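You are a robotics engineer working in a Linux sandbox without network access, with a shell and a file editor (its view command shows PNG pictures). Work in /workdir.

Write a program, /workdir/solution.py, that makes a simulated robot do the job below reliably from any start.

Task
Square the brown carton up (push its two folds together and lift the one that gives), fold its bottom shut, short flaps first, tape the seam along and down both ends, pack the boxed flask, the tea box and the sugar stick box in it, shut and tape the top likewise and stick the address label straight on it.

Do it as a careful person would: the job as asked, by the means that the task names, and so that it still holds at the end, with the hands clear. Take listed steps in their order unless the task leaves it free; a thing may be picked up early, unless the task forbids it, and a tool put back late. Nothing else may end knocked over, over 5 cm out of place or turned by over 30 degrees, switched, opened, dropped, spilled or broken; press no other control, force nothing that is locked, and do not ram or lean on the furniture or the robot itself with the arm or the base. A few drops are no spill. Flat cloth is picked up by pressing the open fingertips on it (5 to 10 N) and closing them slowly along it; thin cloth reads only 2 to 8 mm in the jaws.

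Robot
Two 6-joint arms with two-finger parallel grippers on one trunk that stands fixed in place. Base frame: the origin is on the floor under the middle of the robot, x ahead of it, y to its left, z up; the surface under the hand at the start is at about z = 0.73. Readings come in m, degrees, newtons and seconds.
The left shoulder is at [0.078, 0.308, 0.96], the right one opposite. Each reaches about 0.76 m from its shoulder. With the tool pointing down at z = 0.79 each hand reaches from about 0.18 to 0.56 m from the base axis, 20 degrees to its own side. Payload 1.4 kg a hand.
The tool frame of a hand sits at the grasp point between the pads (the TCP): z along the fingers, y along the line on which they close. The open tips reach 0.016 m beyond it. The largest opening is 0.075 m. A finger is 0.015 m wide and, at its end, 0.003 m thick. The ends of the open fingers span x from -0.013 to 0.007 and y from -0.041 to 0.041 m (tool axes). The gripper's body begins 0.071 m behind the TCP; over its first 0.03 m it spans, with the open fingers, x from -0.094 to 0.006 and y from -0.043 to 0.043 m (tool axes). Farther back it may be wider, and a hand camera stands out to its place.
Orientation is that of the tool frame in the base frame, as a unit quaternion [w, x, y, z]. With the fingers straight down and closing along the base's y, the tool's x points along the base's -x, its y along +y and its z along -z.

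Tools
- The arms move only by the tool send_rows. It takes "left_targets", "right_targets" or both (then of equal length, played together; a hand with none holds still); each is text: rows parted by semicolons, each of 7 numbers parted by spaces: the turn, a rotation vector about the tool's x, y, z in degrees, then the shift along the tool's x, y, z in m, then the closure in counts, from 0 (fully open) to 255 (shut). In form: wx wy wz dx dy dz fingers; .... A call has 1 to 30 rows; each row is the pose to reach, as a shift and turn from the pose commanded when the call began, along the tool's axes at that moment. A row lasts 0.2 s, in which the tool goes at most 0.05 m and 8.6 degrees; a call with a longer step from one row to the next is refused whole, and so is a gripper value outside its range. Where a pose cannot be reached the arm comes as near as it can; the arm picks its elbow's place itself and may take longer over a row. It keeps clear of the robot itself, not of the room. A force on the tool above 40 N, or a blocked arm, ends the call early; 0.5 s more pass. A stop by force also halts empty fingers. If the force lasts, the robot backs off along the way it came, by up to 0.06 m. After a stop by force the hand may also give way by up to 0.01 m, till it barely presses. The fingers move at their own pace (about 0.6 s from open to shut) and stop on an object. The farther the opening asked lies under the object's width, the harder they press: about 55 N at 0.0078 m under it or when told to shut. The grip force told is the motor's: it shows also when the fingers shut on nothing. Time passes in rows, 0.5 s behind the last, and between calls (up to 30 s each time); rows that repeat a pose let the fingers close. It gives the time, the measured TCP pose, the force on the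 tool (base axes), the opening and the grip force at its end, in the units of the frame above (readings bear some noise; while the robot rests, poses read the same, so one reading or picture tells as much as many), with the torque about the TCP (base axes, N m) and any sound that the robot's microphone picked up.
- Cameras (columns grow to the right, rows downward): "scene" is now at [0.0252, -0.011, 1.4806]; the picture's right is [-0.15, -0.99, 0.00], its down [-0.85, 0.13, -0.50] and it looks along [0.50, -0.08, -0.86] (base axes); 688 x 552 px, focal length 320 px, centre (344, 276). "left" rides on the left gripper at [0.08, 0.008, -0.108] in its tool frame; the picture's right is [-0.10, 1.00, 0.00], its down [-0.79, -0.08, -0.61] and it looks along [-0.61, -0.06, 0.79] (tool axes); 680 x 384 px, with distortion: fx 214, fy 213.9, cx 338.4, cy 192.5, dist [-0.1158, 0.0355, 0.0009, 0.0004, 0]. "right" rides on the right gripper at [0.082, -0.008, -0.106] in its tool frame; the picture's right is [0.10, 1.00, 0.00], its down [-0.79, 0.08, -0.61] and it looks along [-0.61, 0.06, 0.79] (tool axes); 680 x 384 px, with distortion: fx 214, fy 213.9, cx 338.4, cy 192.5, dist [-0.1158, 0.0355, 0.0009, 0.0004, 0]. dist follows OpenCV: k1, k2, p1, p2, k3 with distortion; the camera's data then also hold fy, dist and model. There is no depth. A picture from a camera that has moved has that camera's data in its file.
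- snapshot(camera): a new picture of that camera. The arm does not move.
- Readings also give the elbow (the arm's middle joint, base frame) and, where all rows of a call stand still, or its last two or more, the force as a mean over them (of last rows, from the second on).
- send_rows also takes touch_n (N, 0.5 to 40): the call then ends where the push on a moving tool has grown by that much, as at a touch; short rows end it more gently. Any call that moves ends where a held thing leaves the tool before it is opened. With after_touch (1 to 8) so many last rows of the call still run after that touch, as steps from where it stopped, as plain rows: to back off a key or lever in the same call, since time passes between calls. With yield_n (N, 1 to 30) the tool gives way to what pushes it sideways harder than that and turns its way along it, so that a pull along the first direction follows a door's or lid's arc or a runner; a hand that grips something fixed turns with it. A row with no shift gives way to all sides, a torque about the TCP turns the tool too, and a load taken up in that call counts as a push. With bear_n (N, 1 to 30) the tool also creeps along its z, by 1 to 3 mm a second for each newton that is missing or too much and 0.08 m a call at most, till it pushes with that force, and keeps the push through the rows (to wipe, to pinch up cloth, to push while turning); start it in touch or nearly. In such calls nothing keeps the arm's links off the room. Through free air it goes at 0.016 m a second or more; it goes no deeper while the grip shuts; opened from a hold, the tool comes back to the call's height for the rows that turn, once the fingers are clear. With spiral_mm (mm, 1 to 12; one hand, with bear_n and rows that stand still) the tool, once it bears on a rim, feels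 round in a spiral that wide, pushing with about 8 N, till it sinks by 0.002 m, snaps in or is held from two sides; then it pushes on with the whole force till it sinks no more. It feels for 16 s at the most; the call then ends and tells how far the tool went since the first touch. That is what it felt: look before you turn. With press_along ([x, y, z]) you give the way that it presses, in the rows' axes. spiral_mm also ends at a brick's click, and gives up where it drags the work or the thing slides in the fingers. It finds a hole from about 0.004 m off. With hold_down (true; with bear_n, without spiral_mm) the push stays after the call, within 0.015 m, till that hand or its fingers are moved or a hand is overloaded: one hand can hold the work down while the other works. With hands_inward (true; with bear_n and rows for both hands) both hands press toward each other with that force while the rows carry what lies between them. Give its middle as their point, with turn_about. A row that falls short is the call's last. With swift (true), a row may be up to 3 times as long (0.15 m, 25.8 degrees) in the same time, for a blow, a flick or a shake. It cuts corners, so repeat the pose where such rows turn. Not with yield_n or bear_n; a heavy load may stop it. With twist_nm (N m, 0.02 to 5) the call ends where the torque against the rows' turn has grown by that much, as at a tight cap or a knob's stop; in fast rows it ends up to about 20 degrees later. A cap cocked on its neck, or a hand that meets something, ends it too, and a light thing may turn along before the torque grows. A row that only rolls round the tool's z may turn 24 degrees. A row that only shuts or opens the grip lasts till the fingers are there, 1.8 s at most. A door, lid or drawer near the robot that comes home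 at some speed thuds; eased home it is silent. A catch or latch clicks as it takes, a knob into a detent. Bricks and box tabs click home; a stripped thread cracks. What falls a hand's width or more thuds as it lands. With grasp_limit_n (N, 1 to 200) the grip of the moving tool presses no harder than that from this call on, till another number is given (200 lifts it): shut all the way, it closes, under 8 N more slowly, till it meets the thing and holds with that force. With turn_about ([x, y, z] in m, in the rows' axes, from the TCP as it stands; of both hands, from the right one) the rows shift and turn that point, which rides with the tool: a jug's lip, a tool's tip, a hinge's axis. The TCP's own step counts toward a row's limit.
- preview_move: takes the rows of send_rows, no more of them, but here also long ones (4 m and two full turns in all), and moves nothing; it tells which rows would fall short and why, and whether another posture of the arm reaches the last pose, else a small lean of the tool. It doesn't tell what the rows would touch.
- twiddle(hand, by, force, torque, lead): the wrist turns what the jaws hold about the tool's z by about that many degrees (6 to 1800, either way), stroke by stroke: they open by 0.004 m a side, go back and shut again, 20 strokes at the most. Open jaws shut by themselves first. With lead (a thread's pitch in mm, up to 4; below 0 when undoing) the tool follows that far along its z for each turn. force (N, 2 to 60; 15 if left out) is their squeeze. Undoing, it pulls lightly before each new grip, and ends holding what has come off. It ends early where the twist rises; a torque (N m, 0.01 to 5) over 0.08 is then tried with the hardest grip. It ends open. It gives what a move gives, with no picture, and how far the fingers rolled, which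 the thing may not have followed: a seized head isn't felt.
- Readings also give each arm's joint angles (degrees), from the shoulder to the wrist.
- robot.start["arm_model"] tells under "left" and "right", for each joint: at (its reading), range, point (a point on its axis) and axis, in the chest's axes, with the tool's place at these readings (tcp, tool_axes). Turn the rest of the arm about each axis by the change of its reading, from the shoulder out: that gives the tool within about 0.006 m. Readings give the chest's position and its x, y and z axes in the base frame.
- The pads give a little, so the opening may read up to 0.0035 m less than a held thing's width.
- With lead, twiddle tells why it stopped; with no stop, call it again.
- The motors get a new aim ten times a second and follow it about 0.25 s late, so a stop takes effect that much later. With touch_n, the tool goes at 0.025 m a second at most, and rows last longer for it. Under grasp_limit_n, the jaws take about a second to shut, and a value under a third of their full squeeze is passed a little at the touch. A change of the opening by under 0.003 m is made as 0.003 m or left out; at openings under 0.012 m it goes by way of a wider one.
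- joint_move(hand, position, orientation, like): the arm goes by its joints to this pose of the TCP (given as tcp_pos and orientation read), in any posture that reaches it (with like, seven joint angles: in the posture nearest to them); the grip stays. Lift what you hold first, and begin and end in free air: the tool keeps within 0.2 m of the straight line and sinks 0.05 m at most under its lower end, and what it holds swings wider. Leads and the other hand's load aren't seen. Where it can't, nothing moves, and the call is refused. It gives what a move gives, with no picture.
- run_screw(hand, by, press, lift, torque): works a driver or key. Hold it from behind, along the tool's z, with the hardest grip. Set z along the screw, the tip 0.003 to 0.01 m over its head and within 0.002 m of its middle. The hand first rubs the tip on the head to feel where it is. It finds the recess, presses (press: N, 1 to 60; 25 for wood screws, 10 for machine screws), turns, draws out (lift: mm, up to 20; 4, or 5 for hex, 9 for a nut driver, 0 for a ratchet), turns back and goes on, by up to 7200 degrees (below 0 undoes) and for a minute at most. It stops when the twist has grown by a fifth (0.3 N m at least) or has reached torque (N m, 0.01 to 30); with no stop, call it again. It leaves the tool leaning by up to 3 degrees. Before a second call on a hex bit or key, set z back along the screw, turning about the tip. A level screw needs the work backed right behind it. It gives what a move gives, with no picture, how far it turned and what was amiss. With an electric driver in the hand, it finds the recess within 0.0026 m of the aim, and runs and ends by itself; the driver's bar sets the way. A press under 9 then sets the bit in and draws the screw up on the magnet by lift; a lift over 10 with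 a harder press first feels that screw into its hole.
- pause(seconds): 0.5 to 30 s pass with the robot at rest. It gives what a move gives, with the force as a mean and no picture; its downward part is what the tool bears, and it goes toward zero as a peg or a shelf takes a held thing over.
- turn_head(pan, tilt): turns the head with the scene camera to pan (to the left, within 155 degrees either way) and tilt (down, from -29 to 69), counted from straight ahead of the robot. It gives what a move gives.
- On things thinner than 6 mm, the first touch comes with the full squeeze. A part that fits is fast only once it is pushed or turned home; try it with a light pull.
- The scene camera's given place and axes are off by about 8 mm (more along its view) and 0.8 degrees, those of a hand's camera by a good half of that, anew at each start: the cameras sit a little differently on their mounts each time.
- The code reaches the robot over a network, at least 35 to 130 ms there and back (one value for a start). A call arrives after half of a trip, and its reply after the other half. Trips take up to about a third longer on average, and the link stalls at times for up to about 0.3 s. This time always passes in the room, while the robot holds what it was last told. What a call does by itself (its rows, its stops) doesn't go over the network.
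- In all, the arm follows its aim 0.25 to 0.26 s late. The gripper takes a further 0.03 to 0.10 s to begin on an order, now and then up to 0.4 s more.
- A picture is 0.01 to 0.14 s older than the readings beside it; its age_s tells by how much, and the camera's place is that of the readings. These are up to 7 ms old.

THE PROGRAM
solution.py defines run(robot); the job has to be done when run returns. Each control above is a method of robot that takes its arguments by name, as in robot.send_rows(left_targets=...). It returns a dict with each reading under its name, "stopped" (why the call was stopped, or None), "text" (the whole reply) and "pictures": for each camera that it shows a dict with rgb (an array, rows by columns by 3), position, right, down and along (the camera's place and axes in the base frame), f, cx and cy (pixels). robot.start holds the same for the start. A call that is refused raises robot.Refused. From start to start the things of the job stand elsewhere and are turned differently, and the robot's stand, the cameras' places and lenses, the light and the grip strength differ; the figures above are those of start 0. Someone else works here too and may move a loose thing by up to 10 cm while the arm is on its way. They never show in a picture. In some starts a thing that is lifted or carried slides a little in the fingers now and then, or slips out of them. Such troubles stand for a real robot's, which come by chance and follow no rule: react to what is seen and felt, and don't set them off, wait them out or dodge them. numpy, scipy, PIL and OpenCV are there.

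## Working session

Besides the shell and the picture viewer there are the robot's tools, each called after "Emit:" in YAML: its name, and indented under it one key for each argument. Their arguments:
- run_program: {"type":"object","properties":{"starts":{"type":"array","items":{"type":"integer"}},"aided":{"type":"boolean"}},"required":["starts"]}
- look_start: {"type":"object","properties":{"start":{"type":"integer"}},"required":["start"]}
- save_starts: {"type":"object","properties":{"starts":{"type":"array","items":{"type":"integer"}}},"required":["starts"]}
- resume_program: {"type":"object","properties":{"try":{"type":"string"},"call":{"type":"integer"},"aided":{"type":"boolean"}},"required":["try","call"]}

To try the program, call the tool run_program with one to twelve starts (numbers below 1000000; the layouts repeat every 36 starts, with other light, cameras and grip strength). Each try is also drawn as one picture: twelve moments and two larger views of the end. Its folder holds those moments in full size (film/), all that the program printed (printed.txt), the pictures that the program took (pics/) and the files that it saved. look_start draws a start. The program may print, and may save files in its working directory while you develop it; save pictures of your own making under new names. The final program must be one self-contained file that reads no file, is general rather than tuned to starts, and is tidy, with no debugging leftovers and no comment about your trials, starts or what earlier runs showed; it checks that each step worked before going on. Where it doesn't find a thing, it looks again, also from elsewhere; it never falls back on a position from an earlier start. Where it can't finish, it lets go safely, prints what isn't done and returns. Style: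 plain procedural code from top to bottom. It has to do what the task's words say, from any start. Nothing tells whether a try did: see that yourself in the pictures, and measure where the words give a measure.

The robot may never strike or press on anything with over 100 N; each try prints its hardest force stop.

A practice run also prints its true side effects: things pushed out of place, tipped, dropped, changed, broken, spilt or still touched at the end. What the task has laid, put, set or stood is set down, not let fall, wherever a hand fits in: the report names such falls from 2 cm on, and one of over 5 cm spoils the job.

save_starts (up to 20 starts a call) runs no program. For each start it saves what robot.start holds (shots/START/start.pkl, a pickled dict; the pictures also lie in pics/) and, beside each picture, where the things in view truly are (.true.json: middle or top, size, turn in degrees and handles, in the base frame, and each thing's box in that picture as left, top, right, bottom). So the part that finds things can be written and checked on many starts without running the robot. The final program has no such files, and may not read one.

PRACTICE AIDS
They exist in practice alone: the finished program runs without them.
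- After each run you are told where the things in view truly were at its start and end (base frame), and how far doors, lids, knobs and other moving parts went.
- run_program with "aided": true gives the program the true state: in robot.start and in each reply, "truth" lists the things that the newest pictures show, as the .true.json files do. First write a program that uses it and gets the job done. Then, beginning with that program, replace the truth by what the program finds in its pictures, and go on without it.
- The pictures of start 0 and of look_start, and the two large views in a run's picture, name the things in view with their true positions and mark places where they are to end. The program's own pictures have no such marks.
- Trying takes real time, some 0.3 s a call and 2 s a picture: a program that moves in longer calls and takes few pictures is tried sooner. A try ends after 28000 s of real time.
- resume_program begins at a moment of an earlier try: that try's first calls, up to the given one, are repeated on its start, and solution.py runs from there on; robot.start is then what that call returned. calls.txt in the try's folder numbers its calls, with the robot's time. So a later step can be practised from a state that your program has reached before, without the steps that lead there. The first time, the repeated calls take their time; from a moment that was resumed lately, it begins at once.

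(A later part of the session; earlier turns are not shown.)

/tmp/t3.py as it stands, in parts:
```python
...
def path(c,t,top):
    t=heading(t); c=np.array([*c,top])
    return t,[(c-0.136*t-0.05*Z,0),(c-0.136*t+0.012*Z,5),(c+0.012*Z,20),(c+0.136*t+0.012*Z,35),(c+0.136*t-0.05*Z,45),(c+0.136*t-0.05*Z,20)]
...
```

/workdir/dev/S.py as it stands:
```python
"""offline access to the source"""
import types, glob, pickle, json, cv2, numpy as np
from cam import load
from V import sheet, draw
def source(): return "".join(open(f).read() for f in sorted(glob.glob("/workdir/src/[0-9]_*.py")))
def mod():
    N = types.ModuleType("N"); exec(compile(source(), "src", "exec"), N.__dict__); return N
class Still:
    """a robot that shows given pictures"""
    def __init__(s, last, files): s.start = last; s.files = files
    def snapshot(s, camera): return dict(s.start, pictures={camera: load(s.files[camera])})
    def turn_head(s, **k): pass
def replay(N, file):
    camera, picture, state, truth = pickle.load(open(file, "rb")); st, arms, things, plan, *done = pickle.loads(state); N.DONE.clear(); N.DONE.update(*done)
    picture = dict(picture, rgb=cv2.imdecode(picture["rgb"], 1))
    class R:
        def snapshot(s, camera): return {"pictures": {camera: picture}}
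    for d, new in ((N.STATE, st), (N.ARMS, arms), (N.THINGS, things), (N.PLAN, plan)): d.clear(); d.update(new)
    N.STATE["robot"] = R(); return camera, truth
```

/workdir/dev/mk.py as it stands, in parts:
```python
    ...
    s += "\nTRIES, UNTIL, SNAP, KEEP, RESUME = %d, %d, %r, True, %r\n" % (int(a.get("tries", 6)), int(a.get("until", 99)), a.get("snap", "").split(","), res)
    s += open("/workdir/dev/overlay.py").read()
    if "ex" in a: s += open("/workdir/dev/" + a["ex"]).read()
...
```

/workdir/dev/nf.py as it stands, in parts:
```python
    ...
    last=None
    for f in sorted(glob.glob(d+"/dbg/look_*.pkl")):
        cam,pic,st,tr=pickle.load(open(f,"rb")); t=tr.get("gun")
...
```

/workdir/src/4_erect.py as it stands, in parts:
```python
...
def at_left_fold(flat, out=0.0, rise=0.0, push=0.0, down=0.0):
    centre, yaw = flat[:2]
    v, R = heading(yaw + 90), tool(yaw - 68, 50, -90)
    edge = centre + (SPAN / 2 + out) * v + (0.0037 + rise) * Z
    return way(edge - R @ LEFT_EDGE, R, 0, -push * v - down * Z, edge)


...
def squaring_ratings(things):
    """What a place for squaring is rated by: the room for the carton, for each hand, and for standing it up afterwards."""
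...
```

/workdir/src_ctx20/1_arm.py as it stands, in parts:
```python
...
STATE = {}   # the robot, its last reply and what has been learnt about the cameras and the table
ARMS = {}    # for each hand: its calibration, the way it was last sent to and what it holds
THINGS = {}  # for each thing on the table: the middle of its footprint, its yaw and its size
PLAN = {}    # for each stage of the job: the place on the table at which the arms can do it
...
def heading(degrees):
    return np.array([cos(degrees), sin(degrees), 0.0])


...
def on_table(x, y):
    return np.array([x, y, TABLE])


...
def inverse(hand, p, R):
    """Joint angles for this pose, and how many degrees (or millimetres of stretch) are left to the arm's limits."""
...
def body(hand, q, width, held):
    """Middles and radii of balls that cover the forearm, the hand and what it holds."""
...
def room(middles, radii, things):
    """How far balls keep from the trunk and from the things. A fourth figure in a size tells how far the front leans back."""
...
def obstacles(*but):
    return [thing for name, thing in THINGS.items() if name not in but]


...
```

```bash
cd /workdir/dev; export OMP_NUM_THREADS=1 OPENBLAS_NUM_THREADS=1; cat > /tmp/r5.py <<'EOF'
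import sys,glob,re; sys.path.insert(0,'/workdir/dev')
from S import *
N=mod(); r="/workdir/runs/122_start85"
looks=sorted(glob.glob(r+"/dbg/look_*.pkl"))
print([l[-7:-4] for l in looks if 85<int(l[-7:-4])<142])
for n in (101,122,123,140):
    l=[l for l in looks if int(l[-7:-4])<=n][-1]
    replay(N,l); f=N.THINGS["flat"]; print(l[-7:], N.ARMS["left"]["shift"].round(3), N.ARMS["left"]["offset"].round(1), N.PLAN["square"], f[:2])
    print([round(float(x(f)),2) for x in N.squaring_ratings(N.obstacles("flat"))])
    flat=(f[0]+0.018*N.heading(f[1]+90),f[1])
    for rise in (0,.015,.028,.041):
        w=N.at_left_fold(flat,0,rise); q=N.inverse("left",*w[:2])[0]
        m,rad=N.body("left",q,0,())
        g=[float(N.room(m[i:i+1],rad[i:i+1],[])) for i in range(len(rad))]; i=int(np.argmin(g))
        print(" ",rise,w[0].round(3),q.round(),i,m[i].round(3),round(g[i]*1000))
EOF
python3 /tmp/r5.py; grep -h -A1 "meet the robot" ../runs/11[156]*/log.txt | grep pop_open | cut -c1-150 | head -20
```

```text
['090', '092', '098', '101', '112', '113', '115', '120', '122', '128', '130', '136', '139']
101.pkl [0.011 0.005 0.005] [-0.2  0.7  0.7  1.6 -0.6  0.7] (array([ 0.37371994, -0.20919653,  0.73      ]), np.float64(15.0)) (array([ 0.37368248, -0.20802813,  0.73      ]), np.float64(17.411666693773128))
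[0.42, -0.24, 0.15, -0.0]
  0 [0.299 0.014 0.744] [ 43.  36. 148. -44.  85.  84.] 21 [0.193 0.017 0.827] 3
  0.015 [0.299 0.014 0.759] [ 43.  32. 149. -40.  85.  84.] 21 [0.193 0.017 0.842] 3
  0.028 [0.299 0.014 0.772] [ 43.  28. 149. -37.  85.  84.] 21 [0.193 0.017 0.855] 3
  0.041 [0.299 0.014 0.785] [ 43.  24. 149. -33.  85.  84.] 21 [0.193 0.017 0.868] 3
122.pkl [0.011 0.005 0.005] [-0.2  0.7  0.7  1.6 -0.6  0.7] (array([ 0.37371994, -0.20919653,  0.73      ]), np.float64(15.0)) (array([ 0.36185204, -0.16446163,  0.73      ]), np.float64(14.495317224292478))
[0.01, -0.18, 1.0, -0.08]
  0 [0.299 0.062 0.744] [ 33.  35. 154. -47.  77.  74.] 21 [0.193 0.07  0.827] 3
  0.015 [0.299 0.062 0.759] [ 33.  30. 154. -43.  77.  74.] 21 [0.193 0.07  0.842] 3
  0.028 [0.299 0.062 0.772] [ 33.  26. 155. -38.  77.  74.] 21 [0.193 0.07  0.855] 3
  0.041 [0.299 0.062 0.785] [ 33.  21. 155. -34.  77.  74.] 21 [0.193 0.07  0.868] 3
122.pkl [0.011 0.005 0.005] [-0.2  0.7  0.7  1.6 -0.6  0.7] (array([ 0.37371994, -0.20919653,  0.73      ]), np.float64(15.0)) (array([ 0.36185204, -0.16446163,  0.73      ]), np.float64(14.495317224292478))
[0.01, -0.18, 1.0, -0.08]
  0 [0.299 0.062 0.744] [ 33.  35. 154. -47.  77.  74.] 21 [0.193 0.07  0.827] 3
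  0.015 [0.299 0.062 0.759] [ 33.  30. 154. -43.  77.  74.] 21 [0.193 0.07  0.842] 3
  0.028 [0.299 0.062 0.772] [ 33.  26. 155. -38.  77.  74.] 21 [0.193 0.07  0.855] 3
  0.041 [0.299 0.062 0.785] [ 33.  21. 155. -34.  77.  74.] 21 [0.193 0.07  0.868] 3
139.pkl [0.011 0.005 0.005] [-0.2  0.7  0.7  1.6 -0.6  0.7] (array([ 0.37371994, -0.20919653,  0.73      ]), np.float64(15.0)) (array([ 0.3790652 , -0.22937004,  0.73      ]), np.float64(16.898231153152324))
[0.4, -0.07, -0.18, -0.07]
  0 [ 0.306 -0.006  0.744] [ 45.  38. 143. -41.  86.  85.] 21 [ 0.2   -0.002  0.827] 10
  0.015 [ 0.306 -0.006  0.759] [ 45.  33. 144. -37.  86.  85.] 21 [ 0.2   -0.002  0.842] 10
  0.028 [ 0.306 -0.006  0.772] [ 45.  30. 144. -34.  86.  85.] 21 [ 0.2   -0.002  0.855] 10
  0.041 [ 0.306 -0.006  0.785] [ 45.  27. 144. -30.  86.  85.] 21 [ 0.2   -0.002  0.868] 10
94 164s SHORT pop_open:1292 left  row 2 (row 2: the arm would meet the robot's body; short by 0.01 m and 0.0 degrees)
94 165s pop_open:1292 |L[297,9,785] e[1,-1,26] r0 F[0,1,0] o0.0 |R[428,-446,783] e[1,-1,18] r0 F[0,0,2] o18.5 |  
95 165s SHORT pop_open:1294 left  row 1 (row 1: the arm would meet the robot's body; short by 0.006 m and 0.0 degrees)
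96 166s SHORT pop_open:1294 left  row 1 (row 1: the arm would meet the robot's body; short by 0.008 m and 1.0 degrees)
96 167s pop_open:1294 |L[297,9,784] e[1,-1,40] r0 F[1,-1,1] o0.0 |R[426,-445,770] e[0,0,20] r0 F[0,1,1] o18.5 |  
120 200s SHORT pop_open:1322 left  row 2 (row 2: the arm would meet the robot's body; short by 0.004 m and 0.0 degrees)
120 201s pop_open:1322 |L[304,7,781] e[6,-2,22] r0 F[-1,0,3] o0.0 |R[442,-443,782] e[1,-2,17] r0 F[0,0,0] o18.9 |  
121 201s SHORT pop_open:1324 left  row 1 (row 1: the arm would meet the robot's body; short by 0.009 m and 0.0 degrees)
122 202s SHORT pop_open:1324 left  row 1 (row 1: the arm would meet the robot's body; short by 0.008 m and 1.0 degrees)
122 203s pop_open:1324 |L[303,6,780] e[5,-3,36] r1 F[0,1,1] o0.0 |R[440,-443,770] e[-1,-1,21] r0 F[-2,0,0] o18.9 |  
```

```bash
cd /workdir/dev; export OMP_NUM_THREADS=1 OPENBLAS_NUM_THREADS=1; grep -n "room(" ../src/*.py | cut -c1-170; grep -h "calib" ../runs/12[02]*/log.txt ../runs/116*/log.txt | awk '{print $4,$6}' | sort | uniq | tr '\n' ' ' | cut -c1-1500; cat > /tmp/r6.py <<'EOF'
import sys,glob,re; sys.path.insert(0,'/workdir/dev')
from S import *
N=mod(); r="/workdir/runs/122_start85"
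replay(N,r+"/dbg/look_101.pkl"); th=N.obstacles("flat",*N.BOXES)
print({str(k):(v[0][:2].round(3).tolist(),round(v[1])) for k,v in N.THINGS.items()}, N.STATE["edges"])
for yaw in (5,10,15,20):
  print(yaw)
  for x in (.36,.375,.39,.405):
    print(x,*[" ".join("%d"%(10*rr((N.on_table(x,y),yaw))) for rr in N.squaring_ratings(th)).ljust(16) for y in (-.27,-.25,-.23,-.21,-.19,-.17)],sep="|")
EOF
python3 /tmp/r6.py
```

```text
../src/1_arm.py:325:def room(middles, radii, things):
../src/1_arm.py:350:        return np.min([room(middles, radii, things), (np.minimum(between, middles[..., 2] - TABLE) - radii).min(-1), ahead], axis=0)
../src/1_arm.py:453:        worst = min(worst, margin / 10, spare(hand, q + wind_up(hand, q, wrench)) / 10, min(room(middles, radii, things), camera) / 0.02)
left [-10,1,2] left [-10,3,9] left [-14,-6,5] left [-16,-3,4] left [-3,4,8] left [-4,-1,4] left [-4,-4,-5] left [-5,-3,4] left [-5,5,3] left [-6,2,-5] left [-6,2,1] left [-7,6,1] left [-8,1,0] left [-8,2,5] left [10,1,0] left [10,2,0] left [11,-1,6] left [11,5,5] left [11,5,9] left [12,1,7] left [12,5,5] left [13,3,13] left [14,-1,-1] left [17,2,0] left [2,-1,8] left [3,1,2] left [4,-5,6] left [4,-5,7] left [4,5,3] left [5,3,4] left [5,5,2] left [6,-1,4] left [7,5,3] left [8,-1,7] left [8,0,1] left [9,5,4] right [-10,-2,5] right [-10,-4,8] right [-10,-5,7] right [-11,-2,2] right [-11,3,8] right [-12,-10,7] right [-16,-4,6] right [-17,-7,7] right [-19,-2,6] right [-2,0,3] right [-3,1,5] right [-3,4,4] right [-3,5,3] right [-4,-1,6] right [-5,-1,3] right [-5,-4,10] right [-7,-3,6] right [0,-2,5] right [1,1,4] right [11,6,4] right [12,-3,6] right [12,-5,7] right [16,5,4] right [19,2,2] right [2,2,5] right [2,3,5] right [2,6,-1] right [2,6,5] right [5,7,2] right [6,3,2] right [6,6,3] right [6,8,4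] right [7,2,8] right [7,6,4] right [9,1,9] 
{'flat': ([0.374, -0.208], 17), 'gun': ([0.442, -0.648], 12), 'feeder': ([0.538, 0.06], 1), 'leaflet': ([0.774, -0.301], 0), 'sugar': ([0.322, 0.228], -75), 'tea': ([0.474, 0.208], 14), 'flask': ([0.587, 0.227], -72)} (np.float64(0.20406658873407993), np.float64(0.34847531305867785))
5
0.36|-6 10 0 -4      |-7 10 4 -3      |-8 10 10 1      |-9 10 10 3      |-9 10 10 -6     |-10 10 10 -2    
0.375|-13 10 0 1      |-14 10 3 3      |-15 10 10 1     |-16 10 10 4     |-17 10 10 -5    |-18 10 9 0      
0.39|-21 10 0 2      |-22 10 2 8      |-23 10 9 0      |-23 10 10 7     |-24 10 10 -2    |-25 10 9 1      
0.405|-27 4 0 8       |-29 4 1 7       |-30 4 7 5       |-31 4 10 8      |-32 4 10 4      |-33 4 8 2       
10
0.36|4 6 0 -6        |2 6 4 -4        |1 6 7 -2        |0 6 9 0         |-2 6 10 1       |-4 6 10 -5      
0.375|-2 10 0 -2      |-4 10 2 0       |-6 10 5 5       |-7 10 8 0       |-9 10 10 6      |-11 10 10 -1    
0.39|-10 10 -2 3     |-11 10 0 4      |-13 10 3 5      |-15 10 6 2      |-17 10 9 5      |-18 10 10 0     
0.405|-17 10 -5 3     |-19 10 -1 9     |-20 10 1 4      |-22 10 4 6      |-24 10 7 6      |-26 10 10 5     
15
0.36|11 -2 -3 -11    |11 -2 0 -6      |10 -2 2 -6      |7 -2 5 0        |4 -2 7 0        |2 -2 10 2       
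0.375|7 1 -5 -4       |5 1 -2 -3       |2 1 0 -1        |0 1 3 3         |-2 1 6 4        |-4 1 8 3        
0.39|0 7 -8 -2       |-1 7 -4 1       |-4 7 -1 5       |-7 7 1 2        |-9 7 4 6        |-12 7 6 3       
0.405|-6 10 -12 -3    |-9 10 -8 0      |-11 10 -4 8     |-14 10 -1 2     |-16 10 1 9      |-19 10 4 3      
20
0.36|0 -10 -8 -12    |0 -10 -5 -11    |0 -10 -2 -7     |0 -10 0 -5      |0 -10 3 2       |0 -10 5 2       
0.375|7 -2 -11 -12    |7 -2 -7 -4      |7 -2 -4 -4      |7 -2 -1 0       |4 -2 1 0        |0 -2 3 7        
0.39|10 -1 -15 -12   |7 -1 -11 -3     |4 -1 -7 0       |0 -1 -4 5       |-2 -1 -1 3      |-6 -1 1 7       
0.405|3 3 -21 -12     |0 3 -10 -4      |-2 3 -11 -1     |-6 3 -8 4       |-9 3 -4 5       |-13 3 -2 6      
```

```bash
cd /workdir && ls && wc -l src/*.py && cat dev/mk.py
```

```text
__pycache__
dev
pics
runs
shots
solution.py
src
src_ctx12
src_ctx15
src_ctx16
src_ctx18
src_ctx19
src_ctx20
start0
v
   456 src/1_arm.py
   549 src/2_vision.py
   289 src/3_things.py
   299 src/4_erect.py
   452 src/5_close.py
    75 src/6_pack.py
    91 src/7_label.py
   184 src/8_plan.py
    63 src/9_run.py
  2458 total
#!/usr/bin/env python3
"""mk.py [until=N] [snap=f1,f2] [resume=RUN:CALL] [ex=file] [clean] -> solution.py"""
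import sys, glob, base64, zlib, py_compile
a = dict(x.split("=", 1) if "=" in x else (x, 1) for x in sys.argv[1:])
s = "".join(open(f).read() for f in sorted(glob.glob("/workdir/src/[0-9]_*.py")))
if "clean" not in a:
    res = None
    s = s.replace("            PLAN[stage], score = place, value - cost\n", "            PLAN[stage], score = place, value - cost\n            STATE.setdefault('scores', {})[stage] = value\n")
    if "resume" in a:
        run, call = a["resume"].split(":")
        res = (int(call), base64.b64encode(zlib.compress(open(f"/workdir/runs/{run}/dbg/ck_{call}.pkl", "rb").read())).decode())
    s += "\nTRIES, UNTIL, SNAP, KEEP, RESUME = %d, %d, %r, True, %r\n" % (int(a.get("tries", 6)), int(a.get("until", 99)), a.get("snap", "").split(","), res)
    s += open("/workdir/dev/overlay.py").read()
    if "ex" in a: s += open("/workdir/dev/" + a["ex"]).read()
open("/workdir/solution.py", "w").write(s); py_compile.compile("/workdir/solution.py", doraise=True)
```

```bash
cd /workdir && cp -r src src_ctx21 && python3 dev/unused.py; python3 dev/mk.py clean && wc solution.py && grep -n "truth\|open(\|pickle\|import " solution.py; cat src/9_run.py
```

```text
unused function run
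undefined set()
  2458  16331 123523 solution.py
5:import re
6:from contextlib import suppress
7:from itertools import product
9:import cv2
10:import numpy as np
11:from scipy.ndimage import map_coordinates
12:from scipy.spatial.transform import Rotation
1361:def pop_open(flat):
1438:    over_fold(*pop_open(THINGS["flat"]), 60)
# ---------------------------------------------------------------- the job

STEPS = [("find the things", get_bearings, lambda: "bearings" in DONE),
         ("square the carton", square_carton, lambda: STATE["form"] != "flat" and (STATE["form"] != "lying" or STATE["shear"] > -22)),
         ("stand it bottom up", stand_bottom_up, lambda: STATE["form"] not in ("flat", "lying")),
         ("shut and tape the bottom", lambda: shut_and_tape("bottom"), lambda: "bottom taped" in DONE),
         ("lay it on its end", lay_on_end, lambda: STATE["form"] in ("on end", "upright")),
         ("stand it upright", stand_upright, lambda: STATE["form"] == "upright"),
         ("pack the flask", lambda: pack("flask"), lambda: "flask" in DONE),
         ("pack the tea", lambda: pack("tea"), lambda: "tea" in DONE),
         ("pack the sugar", lambda: pack("sugar"), lambda: "sugar" in DONE),
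         ("shut and tape the top", lambda: shut_and_tape("top"), lambda: "top taped" in DONE),
         ("put the gun back", return_gun, lambda: "gun back" in DONE),
         ("stick the label on", stick_label, lambda: "label" in DONE)]
ATTEMPTS = 6


def begin(robot):
    for record in (STATE, THINGS, PLAN, DONE):
        record.clear()
    STATE.update({"robot": robot, "last": robot.start, "table colour": {}, "mount": {camera: np.zeros(6) for camera in ("scene", *HANDS)},
                  "form": "flat", "folds": OPEN, "bent": np.zeros(4), "sealed": False, "strips": 0, "awkward": None})
    THINGS.update(unseen=(on_table(0.6, -0.2), 0, (0.8, 1.4, 0.08)), leaflet=(on_table(0.7, -0.2), 0, (0.2, 0.8, 0.27)))
    for hand in HANDS:
        ARMS[hand] = {"offset": np.zeros(6), "shift": np.zeros(3), "trim": np.zeros(6), "held": [], "aim": read_pose(hand), "adrift": False}
        ARMS[hand].update(way=way(*read_pose(hand), WIDE), home=joints(hand))


def stand_back():
    """Frees both hands and takes them aside."""
    for action in (let_go, rest, let_go, rest):
        for hand in HANDS:
            try:
                if not at_rest(hand):
                    action(hand)
            except (Trouble, STATE["robot"].Refused) as trouble:
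                print("Drawing the %s hand back: %s." % (hand, trouble))


def run(robot):
    begin(robot)
    attempts, upset = {name: 0 for name, _, _ in STEPS}, False
    while True:
        to_do = [(name, step) for name, step, done in STEPS if not done()]
        if not to_do:
            print("The carton is packed, taped and labelled.")
            return
        name, step = to_do[0]
        if attempts[name] == ATTEMPTS:
            print("Not done: %s." % ", ".join(name for name, _ in to_do))
            return
        try:
            if upset and "bearings" in DONE:
                recognise_carton()
            else:
                step()
                attempts[name] += 1
            upset = False
        except (Trouble, robot.Refused) as trouble:
            print("Trying to %s: %s." % (name, trouble))
            attempts[name] += 1
            upset = True
            stand_back()
```

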